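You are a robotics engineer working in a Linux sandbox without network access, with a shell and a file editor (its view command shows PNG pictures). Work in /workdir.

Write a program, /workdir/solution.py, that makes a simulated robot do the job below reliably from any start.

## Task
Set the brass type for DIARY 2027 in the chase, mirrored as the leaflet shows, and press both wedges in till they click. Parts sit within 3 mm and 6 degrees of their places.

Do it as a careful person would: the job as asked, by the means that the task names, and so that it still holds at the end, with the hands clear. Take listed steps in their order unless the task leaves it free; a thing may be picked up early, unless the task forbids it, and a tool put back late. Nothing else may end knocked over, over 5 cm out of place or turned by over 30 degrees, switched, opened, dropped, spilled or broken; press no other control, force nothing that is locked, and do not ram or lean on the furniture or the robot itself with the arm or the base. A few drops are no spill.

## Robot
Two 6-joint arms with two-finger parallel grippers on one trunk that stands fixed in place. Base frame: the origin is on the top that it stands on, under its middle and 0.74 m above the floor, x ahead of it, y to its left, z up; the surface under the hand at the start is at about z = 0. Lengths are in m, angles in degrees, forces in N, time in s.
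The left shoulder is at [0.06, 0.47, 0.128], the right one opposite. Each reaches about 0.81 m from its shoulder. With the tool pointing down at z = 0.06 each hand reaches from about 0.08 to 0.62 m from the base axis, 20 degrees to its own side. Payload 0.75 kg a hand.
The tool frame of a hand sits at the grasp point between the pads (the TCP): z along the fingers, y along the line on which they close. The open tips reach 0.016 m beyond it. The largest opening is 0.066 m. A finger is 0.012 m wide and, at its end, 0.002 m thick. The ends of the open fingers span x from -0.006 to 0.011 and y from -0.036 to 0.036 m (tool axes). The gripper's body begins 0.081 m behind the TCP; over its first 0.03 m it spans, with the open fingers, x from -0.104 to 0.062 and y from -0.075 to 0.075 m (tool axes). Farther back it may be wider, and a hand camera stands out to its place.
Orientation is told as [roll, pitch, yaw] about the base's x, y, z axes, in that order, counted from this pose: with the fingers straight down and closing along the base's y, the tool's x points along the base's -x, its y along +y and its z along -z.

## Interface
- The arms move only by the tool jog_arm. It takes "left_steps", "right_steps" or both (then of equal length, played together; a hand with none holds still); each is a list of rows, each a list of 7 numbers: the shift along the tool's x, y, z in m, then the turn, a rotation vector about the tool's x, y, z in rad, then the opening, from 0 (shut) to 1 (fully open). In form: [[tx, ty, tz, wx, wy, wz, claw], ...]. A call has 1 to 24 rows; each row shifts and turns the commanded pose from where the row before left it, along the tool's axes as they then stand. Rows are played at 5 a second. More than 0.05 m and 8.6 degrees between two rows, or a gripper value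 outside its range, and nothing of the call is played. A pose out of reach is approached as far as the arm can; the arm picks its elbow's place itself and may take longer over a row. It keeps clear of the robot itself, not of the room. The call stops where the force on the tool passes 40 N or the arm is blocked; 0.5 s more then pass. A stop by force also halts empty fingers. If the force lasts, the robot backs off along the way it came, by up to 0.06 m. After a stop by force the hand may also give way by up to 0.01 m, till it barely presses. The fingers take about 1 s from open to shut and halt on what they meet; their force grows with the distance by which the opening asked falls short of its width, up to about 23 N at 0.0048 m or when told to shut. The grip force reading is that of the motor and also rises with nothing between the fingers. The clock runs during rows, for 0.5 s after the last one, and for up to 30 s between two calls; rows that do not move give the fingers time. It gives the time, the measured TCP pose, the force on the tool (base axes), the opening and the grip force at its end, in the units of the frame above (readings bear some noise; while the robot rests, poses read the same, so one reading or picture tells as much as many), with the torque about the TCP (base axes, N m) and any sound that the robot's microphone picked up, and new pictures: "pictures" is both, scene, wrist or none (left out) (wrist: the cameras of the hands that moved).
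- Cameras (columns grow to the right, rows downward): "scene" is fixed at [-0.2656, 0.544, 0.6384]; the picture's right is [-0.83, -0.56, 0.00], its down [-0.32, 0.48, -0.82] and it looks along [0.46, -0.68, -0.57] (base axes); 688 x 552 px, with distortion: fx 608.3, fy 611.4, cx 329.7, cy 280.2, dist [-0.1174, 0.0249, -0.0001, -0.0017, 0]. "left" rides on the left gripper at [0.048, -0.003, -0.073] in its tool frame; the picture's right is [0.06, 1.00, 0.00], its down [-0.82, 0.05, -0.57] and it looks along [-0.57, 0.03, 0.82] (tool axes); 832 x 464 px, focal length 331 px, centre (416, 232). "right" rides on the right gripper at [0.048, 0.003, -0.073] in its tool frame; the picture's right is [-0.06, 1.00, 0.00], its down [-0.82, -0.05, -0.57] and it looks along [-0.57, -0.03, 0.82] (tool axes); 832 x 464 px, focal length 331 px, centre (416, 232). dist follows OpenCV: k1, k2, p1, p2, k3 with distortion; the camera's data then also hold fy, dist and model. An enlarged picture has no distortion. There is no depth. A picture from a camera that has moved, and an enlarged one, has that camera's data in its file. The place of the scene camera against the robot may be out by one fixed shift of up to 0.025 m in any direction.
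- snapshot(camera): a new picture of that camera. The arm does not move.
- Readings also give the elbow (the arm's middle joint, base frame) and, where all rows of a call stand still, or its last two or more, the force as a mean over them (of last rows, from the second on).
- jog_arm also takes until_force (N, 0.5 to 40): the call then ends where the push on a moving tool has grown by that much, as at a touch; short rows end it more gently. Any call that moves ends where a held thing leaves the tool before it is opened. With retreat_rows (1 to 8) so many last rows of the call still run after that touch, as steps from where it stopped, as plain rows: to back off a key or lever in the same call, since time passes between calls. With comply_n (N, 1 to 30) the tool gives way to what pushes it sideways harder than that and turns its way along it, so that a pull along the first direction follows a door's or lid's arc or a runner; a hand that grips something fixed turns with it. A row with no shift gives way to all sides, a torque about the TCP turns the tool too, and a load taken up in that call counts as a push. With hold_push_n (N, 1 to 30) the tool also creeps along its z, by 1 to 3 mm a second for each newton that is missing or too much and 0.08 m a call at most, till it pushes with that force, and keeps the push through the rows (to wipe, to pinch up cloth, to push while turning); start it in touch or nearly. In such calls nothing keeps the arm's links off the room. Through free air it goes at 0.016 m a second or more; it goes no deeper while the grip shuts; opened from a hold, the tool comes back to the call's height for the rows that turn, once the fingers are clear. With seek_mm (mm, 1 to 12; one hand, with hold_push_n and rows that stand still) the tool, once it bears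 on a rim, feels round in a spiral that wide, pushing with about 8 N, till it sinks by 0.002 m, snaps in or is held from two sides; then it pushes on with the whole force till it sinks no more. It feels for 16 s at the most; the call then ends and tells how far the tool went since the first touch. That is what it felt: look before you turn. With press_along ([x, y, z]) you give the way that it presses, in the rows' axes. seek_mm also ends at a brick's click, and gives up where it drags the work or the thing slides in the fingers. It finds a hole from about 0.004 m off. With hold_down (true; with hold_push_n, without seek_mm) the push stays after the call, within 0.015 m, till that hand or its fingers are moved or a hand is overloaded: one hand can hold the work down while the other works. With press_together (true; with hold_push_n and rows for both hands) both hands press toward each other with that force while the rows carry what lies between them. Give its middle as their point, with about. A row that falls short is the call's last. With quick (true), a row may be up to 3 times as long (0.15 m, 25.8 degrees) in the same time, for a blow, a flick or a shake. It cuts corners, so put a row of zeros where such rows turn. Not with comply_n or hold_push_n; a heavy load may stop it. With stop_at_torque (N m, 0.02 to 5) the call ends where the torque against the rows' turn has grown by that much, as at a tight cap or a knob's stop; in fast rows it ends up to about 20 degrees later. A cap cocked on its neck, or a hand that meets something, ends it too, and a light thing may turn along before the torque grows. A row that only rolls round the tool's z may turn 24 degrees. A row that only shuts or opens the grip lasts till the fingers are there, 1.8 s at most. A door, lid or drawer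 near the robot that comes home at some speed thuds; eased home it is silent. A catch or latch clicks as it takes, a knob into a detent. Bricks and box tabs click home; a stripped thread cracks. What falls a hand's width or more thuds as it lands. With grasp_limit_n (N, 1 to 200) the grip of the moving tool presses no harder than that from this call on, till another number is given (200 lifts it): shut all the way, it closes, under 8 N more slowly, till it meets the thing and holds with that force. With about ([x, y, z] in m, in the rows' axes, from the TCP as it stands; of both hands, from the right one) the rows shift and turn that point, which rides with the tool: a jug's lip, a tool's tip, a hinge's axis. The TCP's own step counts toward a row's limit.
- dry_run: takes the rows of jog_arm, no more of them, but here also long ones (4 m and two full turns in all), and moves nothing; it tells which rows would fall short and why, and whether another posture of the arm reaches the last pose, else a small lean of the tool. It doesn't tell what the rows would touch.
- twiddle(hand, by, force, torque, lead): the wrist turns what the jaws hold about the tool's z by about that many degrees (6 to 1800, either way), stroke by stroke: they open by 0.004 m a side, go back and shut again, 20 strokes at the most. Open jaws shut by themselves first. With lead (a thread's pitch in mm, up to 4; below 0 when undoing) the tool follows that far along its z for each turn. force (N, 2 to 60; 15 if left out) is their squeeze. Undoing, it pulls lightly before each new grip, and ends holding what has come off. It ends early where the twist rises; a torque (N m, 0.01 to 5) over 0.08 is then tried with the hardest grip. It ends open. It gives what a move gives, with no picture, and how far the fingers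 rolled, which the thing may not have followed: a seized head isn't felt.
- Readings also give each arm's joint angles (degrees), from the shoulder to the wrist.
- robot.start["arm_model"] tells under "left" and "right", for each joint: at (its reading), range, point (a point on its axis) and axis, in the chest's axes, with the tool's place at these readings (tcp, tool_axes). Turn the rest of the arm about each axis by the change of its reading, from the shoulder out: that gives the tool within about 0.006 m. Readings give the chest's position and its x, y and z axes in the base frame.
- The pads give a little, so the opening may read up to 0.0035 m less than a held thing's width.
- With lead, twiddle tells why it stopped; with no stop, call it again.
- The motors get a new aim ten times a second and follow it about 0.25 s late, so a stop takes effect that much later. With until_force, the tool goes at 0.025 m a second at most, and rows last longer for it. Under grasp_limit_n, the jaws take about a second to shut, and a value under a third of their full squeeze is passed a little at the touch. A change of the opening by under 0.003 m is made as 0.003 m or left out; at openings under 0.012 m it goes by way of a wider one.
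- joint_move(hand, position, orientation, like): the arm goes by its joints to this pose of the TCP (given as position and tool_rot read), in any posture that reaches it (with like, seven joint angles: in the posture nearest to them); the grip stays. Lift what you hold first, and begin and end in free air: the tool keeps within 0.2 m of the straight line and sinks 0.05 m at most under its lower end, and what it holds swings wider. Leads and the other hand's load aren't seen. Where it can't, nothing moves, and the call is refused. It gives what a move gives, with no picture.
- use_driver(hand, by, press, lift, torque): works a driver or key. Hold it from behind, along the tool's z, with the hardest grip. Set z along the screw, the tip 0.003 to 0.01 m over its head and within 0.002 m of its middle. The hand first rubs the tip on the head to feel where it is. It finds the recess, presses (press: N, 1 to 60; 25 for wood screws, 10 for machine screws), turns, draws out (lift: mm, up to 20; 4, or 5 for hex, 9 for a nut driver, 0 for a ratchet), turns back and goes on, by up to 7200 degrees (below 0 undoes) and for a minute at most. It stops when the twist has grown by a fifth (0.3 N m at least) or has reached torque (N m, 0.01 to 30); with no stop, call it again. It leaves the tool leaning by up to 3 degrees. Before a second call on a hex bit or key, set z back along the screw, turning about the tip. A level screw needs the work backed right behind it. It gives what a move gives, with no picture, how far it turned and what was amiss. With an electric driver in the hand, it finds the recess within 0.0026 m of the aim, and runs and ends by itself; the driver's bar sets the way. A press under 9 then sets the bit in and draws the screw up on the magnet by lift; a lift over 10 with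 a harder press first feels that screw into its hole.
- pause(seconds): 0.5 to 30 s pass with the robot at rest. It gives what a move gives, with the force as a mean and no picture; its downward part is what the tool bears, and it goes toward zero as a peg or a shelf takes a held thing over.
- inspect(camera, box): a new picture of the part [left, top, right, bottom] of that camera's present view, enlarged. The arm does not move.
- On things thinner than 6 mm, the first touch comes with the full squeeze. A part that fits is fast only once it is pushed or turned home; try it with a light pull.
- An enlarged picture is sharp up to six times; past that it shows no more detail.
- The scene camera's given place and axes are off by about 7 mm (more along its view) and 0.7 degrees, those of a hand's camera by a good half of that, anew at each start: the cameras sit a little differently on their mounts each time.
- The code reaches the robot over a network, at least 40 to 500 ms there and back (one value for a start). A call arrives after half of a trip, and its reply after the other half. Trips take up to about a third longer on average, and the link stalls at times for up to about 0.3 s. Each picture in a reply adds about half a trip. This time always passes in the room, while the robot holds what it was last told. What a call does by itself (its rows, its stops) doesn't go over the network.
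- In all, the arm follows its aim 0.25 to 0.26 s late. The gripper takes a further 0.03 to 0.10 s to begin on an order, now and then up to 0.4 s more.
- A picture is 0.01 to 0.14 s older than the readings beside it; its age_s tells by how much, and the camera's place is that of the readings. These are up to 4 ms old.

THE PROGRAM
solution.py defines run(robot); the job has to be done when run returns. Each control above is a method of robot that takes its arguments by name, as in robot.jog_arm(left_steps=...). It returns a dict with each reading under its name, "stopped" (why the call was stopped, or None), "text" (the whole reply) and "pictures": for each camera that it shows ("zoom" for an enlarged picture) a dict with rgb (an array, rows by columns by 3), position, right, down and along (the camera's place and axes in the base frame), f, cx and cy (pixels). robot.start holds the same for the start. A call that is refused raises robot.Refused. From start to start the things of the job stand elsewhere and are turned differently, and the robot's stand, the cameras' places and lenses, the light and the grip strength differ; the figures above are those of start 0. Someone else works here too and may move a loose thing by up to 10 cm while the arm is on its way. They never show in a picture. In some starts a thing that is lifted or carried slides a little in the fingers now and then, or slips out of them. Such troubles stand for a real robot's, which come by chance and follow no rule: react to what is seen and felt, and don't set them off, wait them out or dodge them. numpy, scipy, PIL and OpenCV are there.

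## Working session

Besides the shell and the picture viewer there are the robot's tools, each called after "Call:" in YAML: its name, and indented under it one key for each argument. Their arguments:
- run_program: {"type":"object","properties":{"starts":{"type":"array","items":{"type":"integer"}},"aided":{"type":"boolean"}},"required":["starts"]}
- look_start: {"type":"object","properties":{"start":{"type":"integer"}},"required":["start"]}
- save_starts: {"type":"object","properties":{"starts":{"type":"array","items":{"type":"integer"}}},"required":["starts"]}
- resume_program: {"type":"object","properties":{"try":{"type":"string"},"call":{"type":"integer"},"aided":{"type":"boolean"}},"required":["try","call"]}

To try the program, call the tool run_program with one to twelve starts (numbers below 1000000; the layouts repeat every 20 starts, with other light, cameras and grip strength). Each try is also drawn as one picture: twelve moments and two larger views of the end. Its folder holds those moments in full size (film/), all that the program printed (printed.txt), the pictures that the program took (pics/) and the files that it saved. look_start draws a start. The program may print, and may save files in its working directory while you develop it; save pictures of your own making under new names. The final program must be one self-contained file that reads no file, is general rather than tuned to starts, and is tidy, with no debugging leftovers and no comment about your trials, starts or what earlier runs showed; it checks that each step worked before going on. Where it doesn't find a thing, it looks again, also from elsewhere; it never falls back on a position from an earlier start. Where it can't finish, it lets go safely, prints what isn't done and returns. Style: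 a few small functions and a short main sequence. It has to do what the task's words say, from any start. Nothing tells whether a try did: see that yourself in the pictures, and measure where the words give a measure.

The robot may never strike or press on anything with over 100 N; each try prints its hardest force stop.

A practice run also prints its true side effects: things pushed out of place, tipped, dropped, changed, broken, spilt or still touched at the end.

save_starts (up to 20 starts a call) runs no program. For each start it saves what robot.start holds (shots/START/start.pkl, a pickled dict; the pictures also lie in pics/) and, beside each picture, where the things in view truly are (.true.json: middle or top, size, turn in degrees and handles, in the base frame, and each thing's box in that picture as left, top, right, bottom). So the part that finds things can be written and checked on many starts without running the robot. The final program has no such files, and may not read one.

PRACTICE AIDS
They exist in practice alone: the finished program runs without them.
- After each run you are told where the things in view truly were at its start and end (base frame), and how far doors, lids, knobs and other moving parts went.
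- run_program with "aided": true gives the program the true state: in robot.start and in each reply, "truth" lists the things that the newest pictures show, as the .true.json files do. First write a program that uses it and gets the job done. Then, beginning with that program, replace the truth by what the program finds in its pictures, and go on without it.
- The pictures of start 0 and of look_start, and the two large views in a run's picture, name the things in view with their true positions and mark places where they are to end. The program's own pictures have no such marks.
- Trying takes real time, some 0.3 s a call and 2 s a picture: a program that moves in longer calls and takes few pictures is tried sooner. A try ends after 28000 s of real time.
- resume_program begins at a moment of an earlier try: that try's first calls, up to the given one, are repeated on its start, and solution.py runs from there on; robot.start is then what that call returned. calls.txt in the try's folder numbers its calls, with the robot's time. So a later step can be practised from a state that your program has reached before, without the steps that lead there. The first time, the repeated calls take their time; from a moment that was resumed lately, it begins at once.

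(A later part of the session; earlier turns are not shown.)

```bash
cd /workdir; for f in parts/40* parts/45* parts/50*; do echo "#### $f"; cat $f; done
```

```text
#### parts/40_kinematics.py


# ---------------------------------------------------------------- kinematics

UPPER_ARM, KINK, FOREARM, WRIST = np.hypot(0.3, 0.06), np.arctan2(0.06, 0.3), 0.3, 0.1997
JOINT_LOW = np.radians([-150, -95, 31, -110, 14, -168])
JOINT_HIGH = np.radians([150, 66, 168, 110, 121, 168])
JOINT_STIFFNESS = np.array([200, 200, 200, 60, 100, 60])
DOWN = np.diag([-1.0, 1.0, -1.0])
FULL_OPENING = 66 * MM
TIP = shift(3.5 * MM, 0, 15.7 * MM)


def spin(axis, angles):
    """Rotation matrices about one of the three axes, for an array of angles."""
    i, j = (axis + 1) % 3, (axis + 2) % 3
    matrices = np.zeros(np.shape(angles) + (3, 3))
    matrices[..., axis, axis] = 1
    matrices[..., i, i] = matrices[..., j, j] = np.cos(angles)
    matrices[..., j, i] = np.sin(angles)
    matrices[..., i, j] = -np.sin(angles)
    return matrices


def forward(joints, shoulder):
    """Gives the tool's pose and the elbow's position."""
    q = np.moveaxis(joints, -1, 0)
    elbow = shoulder + (spin(2, q[0]) @ spin(1, q[1] + KINK))[..., 2] * UPPER_ARM
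    forearm = spin(2, q[0]) @ spin(1, q[1] + q[2])
    axes = forearm @ spin(2, q[3]) @ spin(1, q[4]) @ spin(2, q[5])
    return pose(axes, elbow + forearm[..., 2] * FOREARM + axes[..., 2] * WRIST), elbow


def backward(tool, shoulder):
    """Gives the joints for a tool pose; out of reach, the elbow comes out straight."""
    x, y, z = np.moveaxis(tool[..., :3, 3] - WRIST * tool[..., :3, 2] - shoulder, -1, 0)
    bend = np.arccos(np.clip((x * x + y * y + z * z - UPPER_ARM ** 2 - FOREARM ** 2) / (2 * UPPER_ARM * FOREARM), -1, 1))
    lean = np.arctan2(np.hypot(x, y), z) - np.arctan2(FOREARM * np.sin(bend), UPPER_ARM + FOREARM * np.cos(bend))
    waist = np.arctan2(y, x)
    m = np.swapaxes(spin(2, waist) @ spin(1, lean + bend), -1, -2) @ tool[..., :3, :3]
    return np.stack([waist, lean - KINK, bend + KINK, np.arctan2(m[..., 1, 2], m[..., 0, 2]),
                     np.arccos(np.clip(m[..., 2, 2], -1, 1)), np.arctan2(m[..., 2, 1], -m[..., 2, 0])], -1)


def leeway(joints):
    """The angle that is left to the nearest joint limit."""
    return np.minimum(joints - JOINT_LOW, JOINT_HIGH - joints).min(-1)


def eased(count):
    return (1 - np.cos(np.linspace(0, np.pi, count + 1)[1:])) / 2
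#### parts/45_room.py


# ---------------------------------------------------------------- keeping clear of things

def block(frame, half, radius=0.0):
    """An obstacle: a box about a pose, rounded off by a radius."""
    return SimpleNamespace(pose=frame, half=np.array(half, float), radius=radius)


def fixtures():
    """The table, the post in the middle of the robot and the two arm bases."""
    blocks = [block(shift(0.3, 0, -0.5), [1, 1, 0.5]), block(shift(0, 0, 0.03), [0, 0, 0.045], 0.047),
              block(shift(0, 0, 0.1) @ turn(Y, -18 * DEG) @ shift(z=0.3), [0, 0, 0.3], 0.03)]
    for y in (0.47, -0.47):
        blocks += [block(shift(0.06, y, 0.06), [0, 0, 0.06], 0.065), block(shift(0.072, y), [0.079, 0.089, 0.084], 0.016)]
    return blocks


def finger_section(height):
    """How far a finger extends along x and y, at a height above its end (mm)."""
    return (-5.1 - 0.36 * height, 5.1 + 0.19 * height), (0.1 * height, min(1.5 + 0.5 * height, 42))


def balls_in(low, high, radius):
    axes = [np.linspace(a + radius, b - radius, int((b - a) / radius / 1.8) + 1) for a, b in zip(low, high)]
    return [[*centre, radius + 4] for centre in itertools.product(*axes)]


@functools.lru_cache
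def hand_balls(opening):
    """Balls (x, y, z, radius) that fill the hand, in the grip's frame."""
    balls = (balls_in([-33, -75, -130], [27, 75, -95], 14) + balls_in([-107, -38, -155], [-25, 38, -97], 14)
             + balls_in([22, -24, -130], [59, 24, -86], 12) + [[0, 0, z, 42] for z in (-150, -185, -216)])
    for height in (0, 3, 6, 10, 15, 20, 26, 33, 41, 50, 60, 72, 85):
        (x0, x1), (y0, y1) = finger_section(height)
        radius = 0.12 * height
        for x, y, side in itertools.product(np.linspace(x0 + radius, x1 - radius, 3), (y0 + radius, y1 - radius), (1, -1)):
            balls.append([x, side * (opening / MM / 2 + y), -height, radius])
    return np.array(balls) * MM


def distances(points, radii, blocks, far=30 * MM):
    """How far each ball is from the nearest block, up to `far`."""
    nearest = np.full(points.shape[:-1], far)
    radii = np.broadcast_to(radii, nearest.shape)
    low, high = points.reshape(-1, 3).min(0), points.reshape(-1, 3).max(0)
    for item in blocks:
        extent = np.abs(item.pose[:3, :3]) @ item.half + item.radius + far
        centre = item.pose[:3, 3]
        if np.all(centre + extent + radii.max() > low) and np.all(centre - extent - radii.max() < high):
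            near = points[..., 2] - radii < centre[2] + extent[2]
            outside = np.abs((points[near] - centre) @ item.pose[:3, :3]) - item.half
            distance = norm(np.maximum(outside, 0), axis=1) + np.minimum(outside.max(1), 0)
            nearest[near] = np.minimum(nearest[near], distance - item.radius - radii[near])
    return nearest


def hand_clearance(grips, opening, blocks, load=np.zeros((0, 4))):
    balls = np.r_[hand_balls(opening), load]
    points = balls[:, :3] @ np.swapaxes(grips[:, :3, :3], 1, 2) + grips[:, None, :3, 3]
    return distances(points, balls[:, 3], blocks).min(1)


def forearm_clearance(arm, joints, blocks):
    tools, elbows = forward(joints + arm.offsets, arm.shoulder)
    wrists = tools[:, :3, 3] - WRIST * tools[:, :3, 2]
    return distances(np.linspace(elbows, wrists, 6), 0.04, blocks).min(0)


def clearance(arm, joints, blocks):
    load = np.zeros((0, 4))
    if arm.held:
        half = SHAPES[arm.held.name].half
        load = np.c_[apply(arm.in_hand, corners(-half, half)), np.full(8, 2 * MM)]
    return np.minimum(hand_clearance(arm.grip(joints), arm.opening, blocks, load), forearm_clearance(arm, joints, blocks))


def route(arm, goal, blocks):
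    """Gives joint angles to sweep through, ending at the goal, that keep the arm clear."""
    start = arm.joints
    margins = np.minimum(clearance(arm, np.array([start, goal]), blocks) - 2 * MM, 15 * MM)

    def passable(way):
        path = np.concatenate([np.linspace(a, b, int(np.abs(b - a).max() / (2.5 * DEG)) + 3)
                               for a, b in zip([start] + way, way)])
        spots = arm.grip(path)[:, :3, 3]
        needed = np.min([margin + 0.1 * norm(spots - end, axis=1) for margin, end in zip(margins, spots[[0, -1]])], 0)
        return (leeway(path).min() > min(0, *leeway(path[[0, -1]])) - 2 * DEG
                and np.all(clearance(arm, path, blocks) >= np.minimum(needed, 15 * MM)))

    def ways():
        yield [goal]
        for rise in (0.03, 0.06, 0.1, 0.15):
            lifted = [arm.solve(shift(z=rise) @ arm.grip(joints)) for joints in (start, goal)]
            yield [(start + goal + lifted[0] + lifted[1]) / 4 - [0, rise, 0, 0, 0, 0], goal]
            yield lifted + [goal]
        rng = np.random.default_rng(0)
        for scale in np.linspace(0.1, 0.5, 200):
            yield [start + (goal - start) * part + rng.normal(0, scale, 6) for part in (0.2, 0.8)] + [goal]

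    for way in ways():
        if passable(way):
            return way
    raise Trouble(f"no clear way for the {arm.name} arm")
#### parts/50_arm.py


# ---------------------------------------------------------------- the arms

USUAL_LAG = np.radians([[0.2, 2.0, 0.8, 0.3, 0.3, 0.3], [-0.2, 0.3, -0.25, -0.3, -0.3, -0.3]])


class Trouble(Exception):
    """A step did not go as planned."""


class Arm:
    """One arm. Its poses are those of the grip: the middle between the ends of the two fingers."""

    def __init__(self, robot, name):
        self.robot, self.name, self.side = robot, name, 1 if name == "left" else -1
        self.shoulder = np.array([0.06, 0.47 * self.side, 0.128])
        self.offsets, self.tip = np.zeros(6), TIP
        self.lag, self.barred = USUAL_LAG.copy(), []
        self.opening, self.held, self.synced, self.clicks = FULL_OPENING, None, False, 0
        self.read(robot.start)
        self.command = self.joints.copy()
        picture = robot.start["pictures"][name]
        axes = np.c_[picture["right"], picture["down"], picture["along"]]
        self.mount = inverse(self.grip()) @ pose(Rotation.from_matrix(axes).as_matrix(), picture["position"])
        self.focal, self.frame = picture["f"], np.array(picture["rgb"].shape[1::-1])

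    def read(self, reply):
        self.reply = reply
        axes = Rotation.from_euler("xyz", reply[self.name + "_tool_rot"], degrees=True).as_matrix() @ DOWN
        self.joints = backward(pose(axes, reply[self.name + "_position"]), self.shoulder)
        self.width = reply[self.name + "_grip_width"]
        self.force = np.array(reply.get(self.name + "_mean force", reply[self.name + "_force"]))
        self.clicks += any(sound in str(reply.get("heard")) for sound in ("snap", "click"))

    def grip(self, joints=None):
        return forward((self.joints if joints is None else joints) + self.offsets, self.shoulder)[0] @ self.tip

    def solve(self, grip):
        return backward(grip @ inverse(self.tip), self.shoulder) - self.offsets

    def spare(self, joints):
        """The angle that is left to the joint limits, and to postures that the arm has failed to reach."""
        return np.min([leeway(joints)] + [np.abs(joints - other).max(-1) - 8 * DEG for other in self.barred], 0)

    def sync(self):
        """Makes the commanded pose known again by a joint move to a pose just above the present one."""
        joints = np.clip(self.joints - [0, 2 * DEG, 0, 0, 0, 0], JOINT_LOW, JOINT_HIGH)
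        tool = forward(joints, self.shoulder)[0]
        like = np.insert(np.degrees(joints) * [-self.side, 1, 1, -self.side, 1, -self.side], 2, 0)
        angles = Rotation.from_matrix(tool[:3, :3] @ DOWN).as_euler("xyz", degrees=True)
        with contextlib.suppress(self.robot.Refused):
            self.read(self.robot.joint_move(hand=self.name, position=tool[:3, 3].tolist(), orientation=angles.tolist(),
                                            like=like.tolist()))
            self.command, self.synced = joints, not self.reply["stopped"]

    def play(self, commands):
        """Sends commanded joint angles as rows of tool steps."""
        rows = []
        for aim in commands:
            count = int((np.abs(aim - self.command) / np.radians([3, 3, 3.5, 6, 6, 8])).max()) + 1
            while True:
                tools = forward(np.linspace(self.command, aim, count + 1), self.shoulder)[0]
                steps = np.array([np.r_[step[:3, 3], vector_of(step)] for step in inverse(tools[:-1]) @ tools[1:]])
                if norm(steps[:, :3], axis=1).max() < 0.048 and norm(steps[:, 3:], axis=1).max() < 8.4 * DEG:
                    break
                count += 1
            rows += steps.tolist()
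            self.command = aim
        rows = [row + [self.opening / FULL_OPENING] for row in rows + [[0.0] * 6] * 2]
        for part in np.array_split(rows, (len(rows) + 23) // 24):
            self.read(self.robot.jog_arm(**{self.name + "_steps": part.tolist()}))
            short = "out of reach" in self.reply["text"]
            if short:
                self.barred.append(self.command)
            if short or self.reply["stopped"]:
                self.command, self.synced, self.lag = self.joints - USUAL_LAG[1], False, USUAL_LAG.copy()
                raise Trouble(f"the {self.name} arm did not get there: {self.reply['stopped'] or 'out of reach'}")

    def follow(self, path, free=True):
        """Moves through joint angles, leading each joint by the lag that it shows in free air."""
        commands, command, last, sense = [], self.command, self.joints, np.full(6, -1)
        for joints in path:
            moves = np.abs(joints - last) > 0.025 * DEG
            sense = np.where(moves, joints > last, sense)
            command = np.where(moves, joints - self.lag[sense, range(6)], command)
            last = np.where(moves, joints, last)
            commands.append(command)
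        self.play(commands)
        for joint in np.flatnonzero((sense >= 0) & free):
            self.lag[sense[joint], joint] = self.joints[joint] - self.command[joint]
        self.lag = np.clip(self.lag, USUAL_LAG - 2 * DEG, USUAL_LAG + 2 * DEG)

    def sweep(self, goal, pace=1.0):
        """Goes straight through joint space, starting and ending gently."""
        gap = goal - self.joints
        rows = max((np.abs(gap) / np.radians([2, 2, 2.3, 4, 4, 5])).max() / pace, 1)
        self.follow(self.joints + eased(int(np.ceil(rows)))[:, None] * gap)

    def slide(self, goal, stride=8 * MM, free=True):
        """Moves the grip along a straight line."""
        start = self.grip()
        step = step_between(start, goal)
        count = int(np.ceil(max(norm(step[:3]) / stride, norm(step[3:]) / (3 * DEG), 1)))
        self.follow(self.solve(np.array([nudge(start, step * part) for part in eased(count)])), free=free)

    def settle(self, goal):
        """Slides to a pose, corrects what the joints' friction leaves over, and steers the last bit."""
        for _ in range(3):
            self.slide(goal)
            if gap_between(self.grip(), goal)[0] < 1.5 * MM:
                break
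        self.steer(goal)

    def steer(self, goal, drop=0.0, free=True):
        """Sinks by a small drop while the wrist brings the grip over a goal.

        The three big joints jump when they turn back, so they are used for nothing but the sinking.
        """
        joints = self.solve(shift(z=-drop) @ self.grip())
        grip, weights = self.grip(joints), np.array([1, 1, 0.05, 0.005, 0.005, 0.03])
        slopes = np.array([step_between(grip, self.grip(joints + 1e-4 * axis)) / 1e-4 for axis in np.eye(6)[3:]])
        error = step_between(grip, goal) * [1, 1, 0, 1, 1, 1]
        joints[3:] += np.linalg.lstsq((slopes * weights).T, error * weights, rcond=None)[0]
        self.follow([joints], free)

    def push(self, grip, force):
        """Loads the soft joints so that the grip, resting on something in this pose, pushes with a force."""
        joints = self.solve(grip)
        torques = (self.grip(joints + 1e-4 * np.eye(6))[:, :3, 3] - grip[:3, 3]) @ force / 1e-4
        self.play([joints - self.lag[np.int32(torques > 0), range(6)] + torques / JOINT_STIFFNESS])

    def open(self, opening):
        if opening != self.opening:
            self.opening = opening
            self.play([])

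    def look(self, zoom=1, middle=(416, 116)):
        if zoom == 1:
            picture = self.robot.snapshot(camera=self.name)["pictures"][self.name]
        else:
            size = np.rint(self.frame / zoom)
            low = np.rint(np.clip(np.array(middle) - size / 2, 0, self.frame - size))
            picture = self.robot.inspect(camera=self.name, box=np.r_[low, low + size].astype(int).tolist())
            picture = picture["pictures"]["zoom"]
        view = View(picture, self.grip() @ self.mount)
        view.arm, view.joints, view.width = self, self.joints, self.width
        self.orient(view)
        return view

    def orient(self, view):
        """Gives a view its camera's pose and blanks the fingers, by the present calibration."""
        view.camera = self.grip(view.joints) @ self.mount
        view.free[:] = 1
        finger = np.array([[x, y, -height] for height in (0, 70) for x, y in itertools.product(*finger_section(height))])
        finger = (finger[:, None] + corners([-0.5, -0.3, 0], [0.5, 0.5, 0.5])).reshape(-1, 3) * MM
        for side in (1, -1):
            view.hide(apply(inverse(self.mount), (finger + Y * view.width / 2) * [1, side, 1]))

    def aimed(self, target, distance, axes, row=90):
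        """The grip's poses, one for each set of axes, that have a target in the free part of the picture."""
        sight = unit(np.array([0, row - self.frame[1] / 2, self.focal])) * distance
        return pose(axes, target - axes @ apply(self.mount, sight))
```

```bash
cd /workdir; for f in parts/60* parts/62* parts/64* parts/70*; do echo "#### $f"; cat $f; done
```

```text
#### parts/60_chase.py


# ---------------------------------------------------------------- finding the chase, calibrating on it

def blobs(mask, smallest):
    """The pixels (column, row) of each patch of a mask."""
    _, labels, stats, _ = cv2.connectedComponentsWithStats(mask.astype(np.uint8))
    return [np.argwhere(labels[y:y + h, x:x + w] == k)[:, ::-1] + [x, y]
            for k, (x, y, w, h, area) in enumerate(stats) if k and area >= smallest]


def oblong(points):
    """The middle, the long and short side and the heading of the rectangle round some points."""
    middle, sides, angle = cv2.minAreaRect((points[:, :2] / MM).astype(np.float32))
    return np.array(middle) * MM, max(sides) * MM, min(sides) * MM, (angle + 90 * (sides[1] > sides[0])) * DEG


def doubt(view, flat, height, tilt, yaw):
    """Turns the doubts about a pose in the base frame into a prior in the camera's frame."""
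    axes = np.kron(np.eye(2), view.camera[:3, :3])
    return axes.T @ np.diag(1 / np.array([flat, flat, height, tilt, tilt, yaw]) ** 2) @ axes


def spot_chase(view):
    """Finds the chase by its red label; gives the best fit in the camera's frame, or None."""
    red = (view.redness - 0.6 * view.yellowness > 0.36) & (view.free > 0)
    gap = int(view.f / view.camera[2, 3] * 5 * MM) | 1
    fits = []
    for pixels in blobs(cv2.morphologyEx(red.astype(np.uint8), cv2.MORPH_CLOSE, np.ones((gap, gap))), 60):
        middle, long, short, along = oblong(view.on_plane(pixels, 20 * MM))
        if 45 * MM < long < 78 * MM and 6 * MM < short < 16 * MM:
            for yaw in (along, along + np.pi):
                guess = inverse(view.camera) @ shift(*middle) @ turn(Z, yaw) @ shift(y=-42 * MM)
                guess[:3, 3] *= np.clip(59.5 * MM / long, 0.9, 1.1)
                rough = fit_shape(view, SHAPES["chase"], guess, 7 * MM, (15 * MM, 4 * DEG), tries=60)
                fits.append(fit_shape(view, SHAPES["chase"], rough.pose, 2 * MM))
    return max((fit for fit in fits if fit.score > 0.3 and fit.seen > 70), key=lambda fit: fit.score * fit.seen,
               default=None)


def locate_fingers(arm, views):
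    """Finds where the camera sits against the fingertips."""
    fits = []
    for view in views:
        view.free[:] = 1
        fits.append(fit_shape(view, finger_shape(FULL_OPENING), inverse(arm.mount), 9 * MM, (6 * MM, 0.3 * DEG), tries=200))
    fits = sorted(fits, key=lambda fit: -fit.score)[:len(fits) // 2 + 1]
    steps = [step_between(fits[0].pose, fit.pose) for fit in fits]
    arm.mount = inverse(nudge(fits[0].pose, np.median(steps, axis=0)))
    for view in views:
        arm.orient(view)


def solve_offsets(arms, sightings, chase):
    """Finds the joint offsets that make all sightings of the chase agree; gives its pose and their misfits."""
    sizes = np.r_[np.radians([2.5, 1.5, 1.5, 5, 3, 5]), [0.7 * MM] * 3, [0.3 * DEG] * 3]
    floor = np.diag(np.r_[0.25 * MM, 0.25 * MM, 0.5 * MM, 0.6 * DEG, 0.6 * DEG, 0.15 * DEG] ** 2)
    weights = [np.linalg.cholesky(np.linalg.inv(4 * np.linalg.inv(fit.information) + floor)).T for _, fit in sightings]

    def adopt(values):
        for arm, errors in zip(arms, values[3:].reshape(len(arms), -1) * sizes):
            arm.offsets, arm.tip = errors[:6], nudge(TIP, errors[6:])
        return nudge(chase, np.r_[values[:2] * 0.05, 0, 0, 0, values[2] * 0.2])

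    def misfits(values):
        where = adopt(values)
        return np.array([weight @ step_between(fit.pose, inverse(view.arm.grip(view.joints) @ view.arm.mount) @ where)
                         for (view, fit), weight in zip(sightings, weights)])

    values, trust = np.zeros(3 + len(sizes) * len(arms)), np.ones((len(sightings), 1))
    for _ in range(5):
        values = least_squares(lambda v: np.r_[(misfits(v) * trust).ravel(), v], values, max_nfev=4).x
        errors = norm(misfits(values), axis=1)
        trust = 1 / np.sqrt(1 + (errors[:, None] / max(3, 0.7 * np.median(errors))) ** 2)
    return adopt(values), errors
#### parts/62_plan_view.py


# ---------------------------------------------------------------- trays and leaflet

CELL = 2 * MM
CHART = np.dstack(np.meshgrid(np.arange(-0.1, 0.72, CELL), np.arange(-0.66, 0.66, CELL), indexing="ij"))


def from_above(view, image, grid, height):
    """Lays an image of a view on a grid at some height; also tells where the view covers the grid."""
    points = apply(inverse(view.camera), np.dstack([grid, np.full(grid.shape[:2], height)]))
    pixels = np.clip(view.pixel(points), -9, 9999)
    seen = sample(cv2.erode(view.free, np.ones((5, 5)), borderValue=0), pixels, cv2.INTER_NEAREST) > 0
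    return sample(image, pixels), seen & (points[..., 2] > 0)


def chart(views, measure, height):
    """The mean over all views of a measure, laid on the table."""
    total, count = np.zeros((2,) + CHART.shape[:2])
    for view in views:
        values, seen = from_above(view, measure(view).astype(np.float32), CHART, height)
        total += values * seen
        count += seen
    return total / np.maximum(count, 1)


def spot_trays(views):
    wood = chart(views, lambda view: (view.redness > 0.2) & (view.yellowness < view.redness + 0.25), 10 * MM) > 0.5
    wood = cv2.morphologyEx(wood.astype(np.uint8), cv2.MORPH_CLOSE, np.ones((5, 5)))
    solid = cv2.morphologyEx(wood, cv2.MORPH_OPEN, np.ones((15, 15)))
    patches = [oblong(CHART[cells[:, 1], cells[:, 0]]) for cells in blobs(solid, 4000)]
    return [shift(*middle) @ turn(Z, yaw) for middle, long, short, yaw in patches
            if abs(long - 0.25) < 0.04 and abs(short - 0.15) < 0.03]


def spot_leaflet(views):
    """Finds the leaflet's lower edge: the nearest long line where grey shade gives way to paper."""
    grey = chart(views, lambda view: view.grey, 0)
    rise = np.gradient(chart(views, lambda view: view.log[..., 1], 0), axis=0)
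    edge = np.clip(cv2.dilate(rise, np.ones((3, 1))) / 0.06, 0, 1) * cv2.erode(grey, np.ones((7, 1)))
    lines = []
    for slope in np.arange(-0.26, 0.26, 0.005):
        shear = np.array([[1, 0, 0], [slope, 1, -slope * CHART.shape[1] / 2]])
        support = cv2.blur(cv2.warpAffine(edge, shear, CHART.shape[1::-1]), (int(0.42 / CELL), 1))
        for row in np.flatnonzero((support.max(1) > 0.5) & (CHART[:, 0, 0] > 0.36)):
            x, y = CHART[row, support[row].argmax()]
            lines.append((support[row].max(), x - slope * y, y, slope))
    if not lines:
        return None
    best = max(lines)[0]
    nearest = min(x for support, x, _, _ in lines if support > 0.8 * best)
    _, x, y, slope = max(line for line in lines if line[1] < nearest + 8 * MM)
    return shift(x, y) @ turn(Z, np.arctan(slope))
#### parts/64_pieces.py


# ---------------------------------------------------------------- spotting the loose pieces

PATCH = np.dstack(np.meshgrid(*[np.linspace(-16, 16, 41) * MM] * 2))


def standardised(image):
    return unit((image - image.mean()).ravel())


@functools.lru_cache
def face_templates():
    """Each face at each heading, about its centre of area: names, poses of the type, and images."""
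    entries = []
    for name, yaw in itertools.product(FACES, np.radians(range(0, 360, 10))):
        image = np.zeros((205, 205), np.float32)
        rings = [points * MM @ spin(2, yaw)[:2, :2].T for points in SHAPES[name].rings]
        cv2.fillPoly(image, [np.int32(np.rint(points / (0.16 * MM) + 102)) for points in rings], 1)
        image = cv2.GaussianBlur(cv2.resize(image, (41, 41), interpolation=cv2.INTER_AREA), (0, 0), 0.9)
        centre = np.average(PATCH, (0, 1), np.dstack([image] * 2))
        image = sample(image, (PATCH + centre) / (0.8 * MM) + 20)
        entries.append((name, shift(*-centre) @ turn(Z, yaw), standardised(image)))
    return [np.array(column) for column in zip(*entries)]


def read_face(view, pixels, height):
    """Names the face that shines in a patch of brass: gives the likeness, the name and the type's pose."""
    shine = np.zeros(view.free.shape, np.float32)
    green = view.smooth[pixels[:, 1], pixels[:, 0], 1]
    shine[pixels[:, 1], pixels[:, 0]] = weights = np.maximum(green - 0.42 * green.max(), 0)
    centre = np.average(view.on_plane(pixels, height), 0, weights)
    names, places, images = face_templates()
    likeness = images @ standardised(cv2.GaussianBlur(from_above(view, shine, PATCH + centre[:2], height)[0], (0, 0), 0.6))
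    best = likeness.argmax()
    return likeness[best], str(names[best]), shift(*centre - 11.5 * MM * Z) @ places[best]


def patches(bench, view, mask, height):
    """The whole patches of a mask that have the size of a piece, with their middles on the bench."""
    gap = int(view.f / view.camera[2, 3] * 4 * MM) | 1
    inner = cv2.erode(view.free, np.ones((5, 5)), borderValue=0)
    for pixels in blobs(cv2.morphologyEx(mask.astype(np.uint8), cv2.MORPH_CLOSE, np.ones((gap, gap))), 4 * gap ** 2):
        floor = bench.floor(view.on_plane(pixels.mean(0), height))
        middle, long, short, _ = oblong(view.on_plane(pixels, floor + height))
        spot = np.r_[middle, floor + height]
        if (inner[pixels[:, 1], pixels[:, 0]].all() and 14 * MM < long < 65 * MM and short > 7 * MM
                and unit(view.camera[:3, 3] - spot)[2] > 0.6 and bench.open_ground(spot)):
            yield pixels, spot


def piece_at(name, place, merit):
    return SimpleNamespace(name=name, pose=place, merit=merit, known=False)


def alike(name, a, b, angle=15 * DEG):
    return any(gap_between(a @ twin, b)[1] < angle for twin in SHAPES[name].twins)


@functools.lru_cache
def postures(name):
    """The ways in which a piece can rest on the origin, in steps of 30 degrees."""
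    sides = [np.eye(4)] + [turn(axis, angle * DEG) for axis, angle in ((Y, 90), (Y, -90), (X, 90), (X, -90), (X, 180))]
    found = []
    for side, yaw in itertools.product(sides, range(0, 360, 30)):
        place = shift(z=np.abs(side[2, :3]) @ SHAPES[name].half) @ turn(Z, yaw * DEG) @ side
        if not any(alike(name, place, other) for other in found):
            found.append(place)
    return np.array(found)


def best_match(view, name, guesses):
    fits = [fit_shape(view, SHAPES[name], inverse(view.camera) @ guess, 6 * MM,
                      doubt(view, 8 * MM, 4 * MM, 5 * DEG, 10 * DEG)) for guess in guesses]
    best = max(fits, key=lambda fit: fit.score)
    return piece_at(name, view.camera @ best.pose, best.score)


def spot_coloured(bench, view):
    """Wedges, types with a face that can be read, and other brass."""
    for pixels, spot in patches(bench, view, view.redness - 0.6 * view.yellowness > 0.42, 8 * MM):
        wedge = best_match(view, "wedge", shift(*spot - 8 * MM * Z) @ postures("wedge"))
        if wedge.merit > 0.33:
            yield wedge
    for pixels, spot in patches(bench, view, view.yellowness - view.redness > 0.24, 12 * MM):
        likeness, name, place = read_face(view, pixels, spot[2] + 11 * MM)
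        yield piece_at(name, place, likeness) if likeness > 0.8 else piece_at("brass", shift(*spot), likeness / 2)


def quad_likeness(view):
    """High where grey is surrounded by edges of two directions."""
    slope = np.dstack(np.gradient(cv2.GaussianBlur(view.log[..., 1], (0, 0), 0.8)))
    size = norm(slope, axis=2, keepdims=True)
    a, b = np.moveaxis(unit(slope) * size ** 2 / (size ** 2 + 0.012 ** 2), 2, 0)
    width = view.f / view.camera[2, 3] * 11 * MM
    aa, bb, ab = [cv2.GaussianBlur(product, (0, 0), width) for product in (a * a, b * b, a * b)]
    plain = view.grey & (view.smooth[..., 1] > 55) & (size[..., 0] < 0.015)
    return (aa + bb - np.hypot(aa - bb, 2 * ab)) * cv2.GaussianBlur(np.float32(plain), (0, 0), width / 2)


def spot_quads(bench, views, others):
    """Places where the outline of the quad fits, the likeliest first."""
    likeness = chart(views, quad_likeness, 14 * MM)
    peaks = np.argwhere((likeness > 0.01) & (likeness == cv2.dilate(likeness, np.ones((11, 11)))))
    spots = [np.r_[CHART[tuple(peak)], 0] for peak in sorted(peaks, key=lambda peak: -likeness[tuple(peak)])]
    spots = [spot + Z * (bench.floor(spot) + 10 * MM) for spot in spots
             if bench.open_ground(spot) and all(norm(spot[:2] - piece.pose[:2, 3]) > 25 * MM for piece in others)]
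    quads = [best_match(min(views, key=lambda view: norm(view.camera[:3, 3] - spot) - view.shows(spot, 20 * MM)), "quad",
                        [shift(*spot) @ turn(Z, yaw * DEG) for yaw in range(0, 90, 18)]) for spot in spots[:12]]
    return distinct(quad for quad in quads if quad.merit > 0.25)


def together(a, b):
    return norm(a.pose[:2, 3] - b.pose[:2, 3]) < 17 * MM


def distinct(pieces):
    """Keeps the best of the sightings at each place."""
    kept = []
    for piece in sorted(pieces, key=lambda piece: -piece.merit):
        if not any(together(piece, other) for other in kept):
            kept.append(piece)
    return kept
#### parts/70_bench.py


# ---------------------------------------------------------------- looking round the bench

class Bench:
    """The two arms and what is known of the things before them."""

    def __init__(self, robot):
        self.robot, self.arms = robot, [Arm(robot, "left"), Arm(robot, "right")]
        self.chase, self.busy = None, None
        self.loose, self.placed, self.trays, self.squeezes = [], [], [], []
        self.dropped = False
        self.unseen = [block(np.eye(4), [1, 1, 0.035])]
        self.leaflet = leaflet_blocks(shift(0.44), 0.45)

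    def blocks(self, without=None):
        blocks = fixtures() + self.unseen + self.leaflet + [item for tray in self.trays for item in tray_blocks(tray)]
        if self.chase is not None:
            blocks.append(block(self.chase @ shift(z=RIM / 2), CHASE_HALF))
        return blocks + self.pieces(without)

    def pieces(self, without=None):
        """Boxes round the pieces; the poses of those that are set count from the chase."""
        return [block(frame @ piece.pose, SHAPES[piece.name].half)
                for frame, group in ((np.eye(4), self.loose), (self.chase, self.placed))
                for piece in group if piece is not without]

    def floor(self, spot):
        """The height of what a piece at this spot would rest on."""
        x, y = np.abs(apply(inverse(self.chase), spot)[:2])
        if x < CHASE_HALF[0] and y < CHASE_HALF[1]:
            return self.chase[2, 3] + (SLOT_FLOOR if x < SLOT_END and abs(y - SLOT_SIDE) < 7 * MM else RIM)
        inside = any(np.all(np.abs(apply(inverse(tray), spot)[:2]) < [0.125, 0.075]) for tray in self.trays)
        return 8 * MM * inside

    def room(self, spots, without=None):
        """How far spots on the table or in a tray are from anything that stands up from there."""
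        standing = [item for item in self.blocks(without) if item.pose[2, 3] + item.half[2] + item.radius > 10 * MM]
        return distances(np.c_[spots[:, :2], np.full(len(spots), 10 * MM)], 0, standing, 0.1)

    def open_ground(self, spot):
        """Tells whether a loose piece could lie at a spot; on the chase it can only after a drop."""
        taken = [block(self.chase, [*CHASE_HALF[:2], 0.1])]
        if self.dropped:
            taken = [block(self.chase @ shift(y=42 * MM), [28 * MM, 0, 0.1])]
            taken += [block(self.chase @ piece.pose, SHAPES[piece.name].half - 3 * MM) for piece in self.placed]
        return (-0.08 < spot[0] < 0.64 and abs(spot[1]) < 0.65
                and distances(np.array([[*spot[:2], 15 * MM]]), 0, fixtures()[1:] + self.leaflet + taken)[0] > 5 * MM)

    def travel(self, arm, joints):
        """Takes an arm to joint angles through free air, with the other arm out of its way."""
        if self.busy not in (None, arm):
            self.park(self.busy)
        self.busy = arm
        if not arm.synced:
            arm.sync()
        for aim in route(arm, joints, self.blocks()):
            arm.sweep(aim, 1.0 if arm.held else 1.4)

    def park(self, arm):
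        self.travel(arm, arm.solve(pose(DOWN, [0.28, 0.46 * arm.side, 0.2])))
        self.busy = None


def leaflet_blocks(foot, half_width=0.215):
    """The leaflet leans back from its lower edge, which runs along the y axis of `foot`."""
    return [block(foot @ turn(Y, 27 * DEG) @ shift(0.045, 0, 0.15), [0.05, half_width, 0.155]),
            block(foot @ shift(0.14, 0, 0.05), [0.06, half_width, 0.05])]


def tray_blocks(tray):
    rims = [block(tray @ shift(x, y, 7 * MM), half) for sign in (1, -1)
            for x, y, half in ((sign * 0.122, 0, [4 * MM, 0.075, 7 * MM]), (0, sign * 0.072, [0.125, 4 * MM, 7 * MM]))]
    return rims + [block(tray @ shift(z=4 * MM), [0.125, 0.075, 4 * MM])]


def viewpoints(bench, arm, target, distance, yaws=range(0, 360, 15), rolls=range(-30, 31, 10)):
    """Joint angles from which an arm can look at a target, and how slanting each look is."""
    yaw, roll, pitch = np.radians(list(itertools.product(yaws, rolls, range(-30, 50, 7)))).T
    grips = arm.aimed(target, distance, spin(2, yaw) @ spin(0, roll) @ spin(1, pitch) @ DOWN)
    joints = arm.solve(grips)
    slant = np.arccos(unit((grips @ arm.mount)[:, :3, 3] - target)[:, 2])
    keep = (arm.spare(joints) > 2 * DEG) & (slant < 48 * DEG)
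    if keep.any():
        keep[keep] = clearance(arm, joints[keep], bench.blocks()) > 12 * MM
    return joints[keep], slant[keep]


def overview(bench, arm, target, distance=0.4):
    """A wide picture of a band of the table, or None where the arm can't get one."""
    joints, slant = viewpoints(bench, arm, np.array(target), distance, yaws=[0])
    if len(joints):
        bench.travel(arm, joints[np.argmin(slant)])
        return arm.look(1.6)


def first_sighting(bench, arm):
    spots = [(x, y * arm.side, 0.02) for y in (0.06, 0.3) for x in (0.24, 0.15, 0.33, 0.42, 0.06, 0.51)]
    for spot in ([] if bench.chase is None else [bench.chase[:3, 3]]) + spots:
        view = overview(bench, arm, spot, 0.35)
        fit = view and spot_chase(view)
        if fit:
            return view, fit
    raise Trouble(f"the {arm.name} hand's camera does not find the chase")


def level(place):
    return shift(*place[:2, 3]) @ turn(Z, heading(place))


def tour_chase(bench, arm):
    """Looks at the chase from many postures, refining the arm's calibration on the way."""
    sightings = [first_sighting(bench, arm)]
    views = [sightings[0][0]]
    bench.chase = level(views[0].camera @ sightings[0][1].pose)
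    for distance in itertools.islice(itertools.cycle((0.27, 0.21, 0.24)), 14):
        joints, slant = viewpoints(bench, arm, apply(bench.chase, [0, 0.015, 0.02]), distance)
        novelty = np.min([norm((joints - view.joints) * [1, 1.5, 1.5, 1.5, 1.5, 0.5], axis=1) for view in views], 0)
        bench.travel(arm, joints[np.argmax(novelty - 1.2 * slant ** 2 - 0.12 * norm(joints - arm.joints, axis=1))])
        views.append(arm.look(1.6))
        if len(views) in (2, 5):
            locate_fingers(arm, views)
        fit = spot_chase(views[-1])
        if fit:
            sightings.append((views[-1], fit))
            bench.chase, errors = solve_offsets([arm], sightings, bench.chase)
            if (errors < 4).sum() >= 7:
                return [sighting for sighting, error in zip(sightings, errors) if error < 8]
    raise Trouble(f"the {arm.name} arm's views of the chase do not agree")


def calibrate(bench):
    bench.park(bench.arms[1])
    sightings = [sighting for arm in bench.arms for sighting in tour_chase(bench, arm)]
    bench.chase, errors = solve_offsets(bench.arms, sightings, bench.chase)
    note("calibrated", np.round(errors, 1))
    if np.percentile(errors, 70) > 6:
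        raise Trouble("the two arms' views of the chase do not agree")


def survey_views(bench, distance=0.4, across=(0.27,), along=(0.03, 0.14, 0.25, 0.36, 0.47, 0.58)):
    arms = sorted(bench.arms, key=lambda arm: arm is not bench.busy)
    views = [overview(bench, arm, (x, y * arm.side, 0.015), distance) for arm in arms for y in across for x in along]
    return [view for view in views if view]


def take_stock(bench, views):
    """Renews the list of loose pieces where the views show the table."""
    fresh = distinct(piece for view in views for piece in spot_coloured(bench, view))
    unseen = [piece for piece in bench.loose
              if piece.name == "quad" or not any(view.shows(piece.pose[:3, 3], 22 * MM) for view in views)]
    bench.loose = fresh + [piece for piece in unseen if not any(together(piece, other) for other in fresh)]


def survey(bench, for_quad=True, **pattern):
    views = survey_views(bench, **pattern)
    if bench.unseen:
        foot = spot_leaflet(views)
        bench.leaflet = bench.leaflet if foot is None else leaflet_blocks(foot)
        bench.trays, bench.unseen = spot_trays(views), []
    take_stock(bench, views)
    if for_quad:
        bench.loose += spot_quads(bench, views, bench.loose)[:3 if pattern else 1]
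```

```bash
cd /workdir; for f in parts/72* parts/80*; do echo "#### $f"; cat $f; done
```

```text
#### parts/72_examine.py


# ---------------------------------------------------------------- examining a piece

def occluders(view, blocks):
    return [(inverse(view.camera) @ item.pose, -item.half, item.half) for item in blocks]


def surroundings(bench, view, piece):
    """The boxes that may hide parts of a piece: its neighbours and the bars of the chase."""
    bars = [block(bench.chase @ shift((x0 + x1) / 2, (y0 + y1) / 2), [(x1 - x0) / 2, (y1 - y0) / 2, RIM])
            for x0, x1, y0, y1 in CHASE_BARS]
    near = [item for item in bench.pieces(piece) + bars if norm(item.pose[:3, 3] - piece.pose[:3, 3]) < 0.08]
    return occluders(view, [block(item.pose, item.half - 0.7 * MM) for item in near])


def laid_flat(bench, view, name, place):
    """The nearest pose, along the line of sight, in which a piece rests on one of its sides."""
    up = place[:3, np.abs(place[2, :3]).argmax()]
    axes = rotation_of(np.cross(up * np.sign(up[2]), Z)) @ place[:3, :3]
    height = bench.floor(place[:3, 3]) + np.abs(axes[2]) @ SHAPES[name].half
    return pose(axes, view.on_plane(view.pixel(apply(inverse(view.camera), place[:3, 3])), height))


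def fit_piece(bench, view, name, guess, boxes):
    """Fits a piece as resting flat, or as tilted where that is clearly better."""
    shape, to_camera = SHAPES[name], inverse(view.camera)
    free = fit_shape(view, shape, to_camera @ guess, 11 * MM, doubt(view, 10 * MM, 4 * MM, 10 * DEG, 12 * DEG), boxes, 120)
    flat = fit_shape(view, shape, to_camera @ laid_flat(bench, view, name, view.camera @ free.pose), 3 * MM,
                     doubt(view, 4 * MM, 0.8 * MM, 0.5 * DEG, 10 * DEG), boxes)
    fit = flat if flat.score > 0.88 * free.score else free
    found = piece_at(name, view.camera @ fit.pose, fit.score)
    found.evidence = (fit.score - 0.2) * fit.seen * (1 if fit is flat else 0.85)
    if name in FACES:
        relief = np.concatenate([np.linspace(a, b, 6) for a, b in ring(shape.rings[0])])
        pixels = view.pixel(apply(fit.pose, np.c_[relief, np.full(len(relief), 10.8)] * MM))[None]
        redness, yellowness = sample(view.redness, pixels), sample(view.yellowness, pixels)
        found.evidence += 15 * np.mean((redness < 0.24) & (yellowness - redness > 0.25))
    return found


def polish(bench, view, piece, boxes, rounds=8):
    """Fits a piece again and again from slightly shaken poses, and keeps the best."""
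    rng = np.random.default_rng(0)
    best = fit_piece(bench, view, piece.name, piece.pose, boxes)
    for _ in range(rounds):
        guess = nudge(best.pose, rng.normal(0, [3 * MM, 3 * MM, 3 * MM, 10 * DEG, 10 * DEG, 6 * DEG]))
        best = max(best, fit_piece(bench, view, piece.name, guess, boxes), key=lambda fit: fit.evidence)
    return best


def approach(bench, spot, earlier=()):
    """Brings a camera close to a spot, from another side than the earlier views; gives its arm, or None."""
    options = []
    for arm, distance in itertools.product(bench.arms, (0.19, 0.26)):
        joints, slant = viewpoints(bench, arm, spot, distance, range(0, 360, 30), (-20, 0, 20))
        sights = unit((arm.grip(joints) @ arm.mount)[:, :3, 3] - spot)
        novelty = np.min([norm(sights - unit(view.camera[:3, 3] - spot), axis=1) for view in earlier] or [0], 0)
        costs = (np.abs(slant - 0.3) - 2 * novelty + 4 * distance + 0.05 * norm(joints - arm.joints, axis=1)
                 + norm(spot - arm.shoulder) + 0.1 * (arm is not bench.busy))
        options += [(cost, arm, angles) for cost, angles in zip(costs, joints)]
    if not options:
        return None
    _, arm, joints = min(options, key=lambda option: option[0])
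    bench.travel(arm, joints)
    return arm


def close_up(arm, spot, width=0.13):
    ahead = apply(inverse(arm.grip() @ arm.mount), spot)
    zoom = np.clip(arm.frame[0] * ahead[2] / arm.focal / width, 2, 6)
    return arm.look(zoom, ahead[:2] / ahead[2] * arm.focal + arm.frame / 2)


def leaders(rivals, totals):
    """The few best rivals that differ from one another, and their evidence."""
    order = np.argsort(-totals)
    order = [k for n, k in enumerate(order)
             if not any(alike(rivals[k].name, rivals[k].pose, rivals[j].pose, 30 * DEG) for j in order[:n])]
    return [rivals[k] for k in order[:5]], totals[order[:5]]


def examine(bench, arm, piece, name):
    """Tells whether a piece is the one named, and if so measures its pose, looking from more sides while in doubt."""
    spot = piece.pose[:3, 3]
    views = [close_up(arm, spot)]
    tilts = [np.eye(4)]
    if bench.room(spot[None], piece)[0] < 20 * MM:
        tilts += [shift(z=5 * MM) @ turn(axis, 25 * DEG) for axis in (X, -X, Y, -Y)]
    guesses = [piece.pose] if piece.name in FACES else [shift(*spot[:2], bench.floor(spot)) @ tilt @ posture
                                                        for tilt in tilts for posture in postures(name)]
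    boxes = surroundings(bench, views[0], piece)
    rivals = [fit_piece(bench, views[0], name, guess, boxes) for guess in guesses]
    rivals, totals = leaders(rivals, np.array([rival.evidence for rival in rivals]))
    totals[:] = 0
    while True:
        fits = [polish(bench, views[-1], rival, boxes) for rival in rivals]
        rivals = [max(fit, rival, key=lambda one: one.evidence) for fit, rival in zip(fits, rivals)]
        rivals, totals = leaders(rivals, totals + [fit.evidence for fit in fits])
        note("   examine", name, views[-1].number, np.round(totals, 1), np.round([r.merit for r in rivals],2), show(rivals[0].pose))
        if len(rivals) == 1 or totals[0] - totals[1] > 4 or totals[0] < 3 * len(views) or len(views) == 4:
            break
        views.append(close_up(approach(bench, spot, views) or arm, spot))
        boxes = surroundings(bench, views[-1], piece)
    if rivals[0].merit < (0.42 if name == "quad" else 0.26):
        return False
    piece.name, piece.pose = name, rivals[0].pose
    return True
#### parts/80_plan.py


# ---------------------------------------------------------------- choosing a grip

HOVER, POISED = 45 * MM, 12 * MM
REGRASP_COST = 3.0


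@functools.lru_cache
def grips_for(name):
    """Grips in a piece's frame: across each pair of its sides, coming from all round."""
    tips = shift(z={"quad": 4.5, "wedge": 5}.get(name, 3.5) * MM)
    across = [tips @ turn(Z, yaw * DEG) for yaw in (0, 90, 180, 270)] + [turn(X, 90 * DEG), turn(X, -90 * DEG)]
    return np.array([frame @ turn(Y, lean * DEG) @ pose(DOWN) for frame in across for lean in range(0, 360, 5)])


def span(name, grip):
    return round(2 * np.abs(grip[:3, 1]) @ SHAPES[name].half, 4)


def stations(grips):
    """Where the hand has to be for a grip: at it, backed off from it, and above it."""
    return np.array([grips, grips @ shift(z=-HOVER), shift(z=HOVER) @ grips])


def effort(arm, grips):
    """Prices grips in the base frame by their lean and by the nearness of joint limits."""
    lean = np.arccos(np.clip(-grips[..., 2, 2], -1, 1))
    costs = np.full(lean.shape, np.inf)
    sane = (lean < 58 * DEG) & (np.abs(grips[..., 2, 1]) < 0.55) & (grips[..., 2, :] @ [-0.108, 0, -0.096, 1] > 0)
    spare = arm.spare(arm.solve(stations(grips[sane]))).min(0)
    costs[sane] = np.where(spare > 2 * DEG, (lean[sane] / (30 * DEG)) ** 2 + 2 * np.exp(-spare / (6 * DEG)), np.inf)
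    return costs


def hazard(arm, grip, opening, blocks):
    ends = stations(grip)
    grips = np.r_[ends, (ends[1:] + 2 * grip) / 3, (2 * ends[1:] + grip) / 3]
    gap = min(hand_clearance(grips, opening, blocks).min(), forearm_clearance(arm, arm.solve(ends), blocks).min())
    return 2 * np.exp(-gap / (2 * MM)) if gap > 0.7 * MM else np.inf


def prices(bench, name, place, blocks=None, wanted=True):
    """The cost, for each arm, of each grip on a piece in some pose; with blocks, what is in the way counts too."""
    grips = grips_for(name)
    costs = np.where(wanted, [effort(arm, place @ grips) for arm in bench.arms], np.inf)
    for side, k in np.argwhere(np.isfinite(costs)) if blocks else ():
        costs[side, k] += hazard(bench.arms[side], place @ grips[k], span(name, grips[k]) + 13 * MM, blocks)
    return costs


def blindness(arm, grips):
    """Prices grips in the chase's frame by how little of the chase the hand's camera sees past the fingers."""
    cameras, edges = inverse(grips @ arm.mount), SHAPES["chase"].edges
    x, y, z = np.moveaxis(edges[:, :3] @ np.swapaxes(cameras[:, :3, :3], 1, 2) + cameras[:, None, :3, 3], -1, 0)
    return 6 * np.exp(-((np.abs(x) < 0.6 * z) & (-0.62 * z < y) & (y < -0.15 * z)).sum(1) / 12)


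def free_places(bench, piece):
    """Poses in which a piece could be set down, well away from everything else."""
    spots = np.array([(x, y, 0) for x in np.arange(0.1, 0.48, 0.025) for y in np.arange(-0.36, 0.37, 0.025)
                      if np.hypot(x, y) > 0.15])
    room = np.minimum(bench.room(spots, piece), 50 * MM)
    chosen = []
    for spot in spots[np.argsort(0.02 * norm(spots - bench.chase[:3, 3], axis=1) - room)[:(room > 26 * MM).sum()]]:
        if all(norm(spot - other) > 0.045 for other in chosen):
            chosen.append(spot)
    steady = [posture @ twin for posture in postures(piece.name) for twin in SHAPES[piece.name].twins
              if abs(posture[2, 0 if piece.name == "wedge" else 2]) > 0.9 or piece.pose[2, 2] < -0.7]
    return [shift(*spot[:2], bench.floor(spot)) @ posture for spot in chosen for posture in steady]


def plan(bench, piece, seat):
    """Gives an arm, a grip, and either the seat or a pose on the table from which the seat is easier to reach."""
    name, grips, blocks = piece.name, grips_for(piece.name), bench.blocks(piece)
    seats = [seat @ twin for twin in SHAPES[name].twins]
    taking = prices(bench, name, piece.pose, blocks)
    setting = np.array([prices(bench, name, bench.chase @ one, blocks, np.abs(grips[:, 1, 1]) > 0.9)
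                        + [blindness(arm, shift(z=POISED) @ one @ grips) for arm in bench.arms] for one in seats])
    twin, side, k = np.unravel_index(np.argmin(taking + setting), setting.shape)
    best = (taking + setting).min(), SimpleNamespace(arm=bench.arms[side], grip=grips[k], seat=seats[twin], stop=None)
    if best[0] < REGRASP_COST:
        return best[1]
    setting = setting.min(0)
    wanted = np.isfinite(taking) | np.isfinite(setting)

    def total(place, here):
        remote = 30 - 10 * place[2, 2] * (name != "wedge") + 10 * norm(place[:3, 3] - bench.chase[:3, 3])
        return REGRASP_COST + (taking + here).min() + min((here + setting).min(), remote)

    rough = [(total(place, prices(bench, name, place, None, wanted)), place) for place in free_places(bench, piece)]
    for cost, place in sorted(rough, key=lambda option: option[0])[:150]:
        if cost + 1 > best[0]:
            break
        here = prices(bench, name, place, blocks, wanted)
        side, k = np.unravel_index(np.argmin(taking + here), here.shape)
        if total(place, here) < best[0]:
            best = total(place, here), SimpleNamespace(arm=bench.arms[side], grip=grips[k], seat=None, stop=place)
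    if best[0] == np.inf:
        raise Trouble(f"no hand can take the {name} where it lies")
    return best[1]
```

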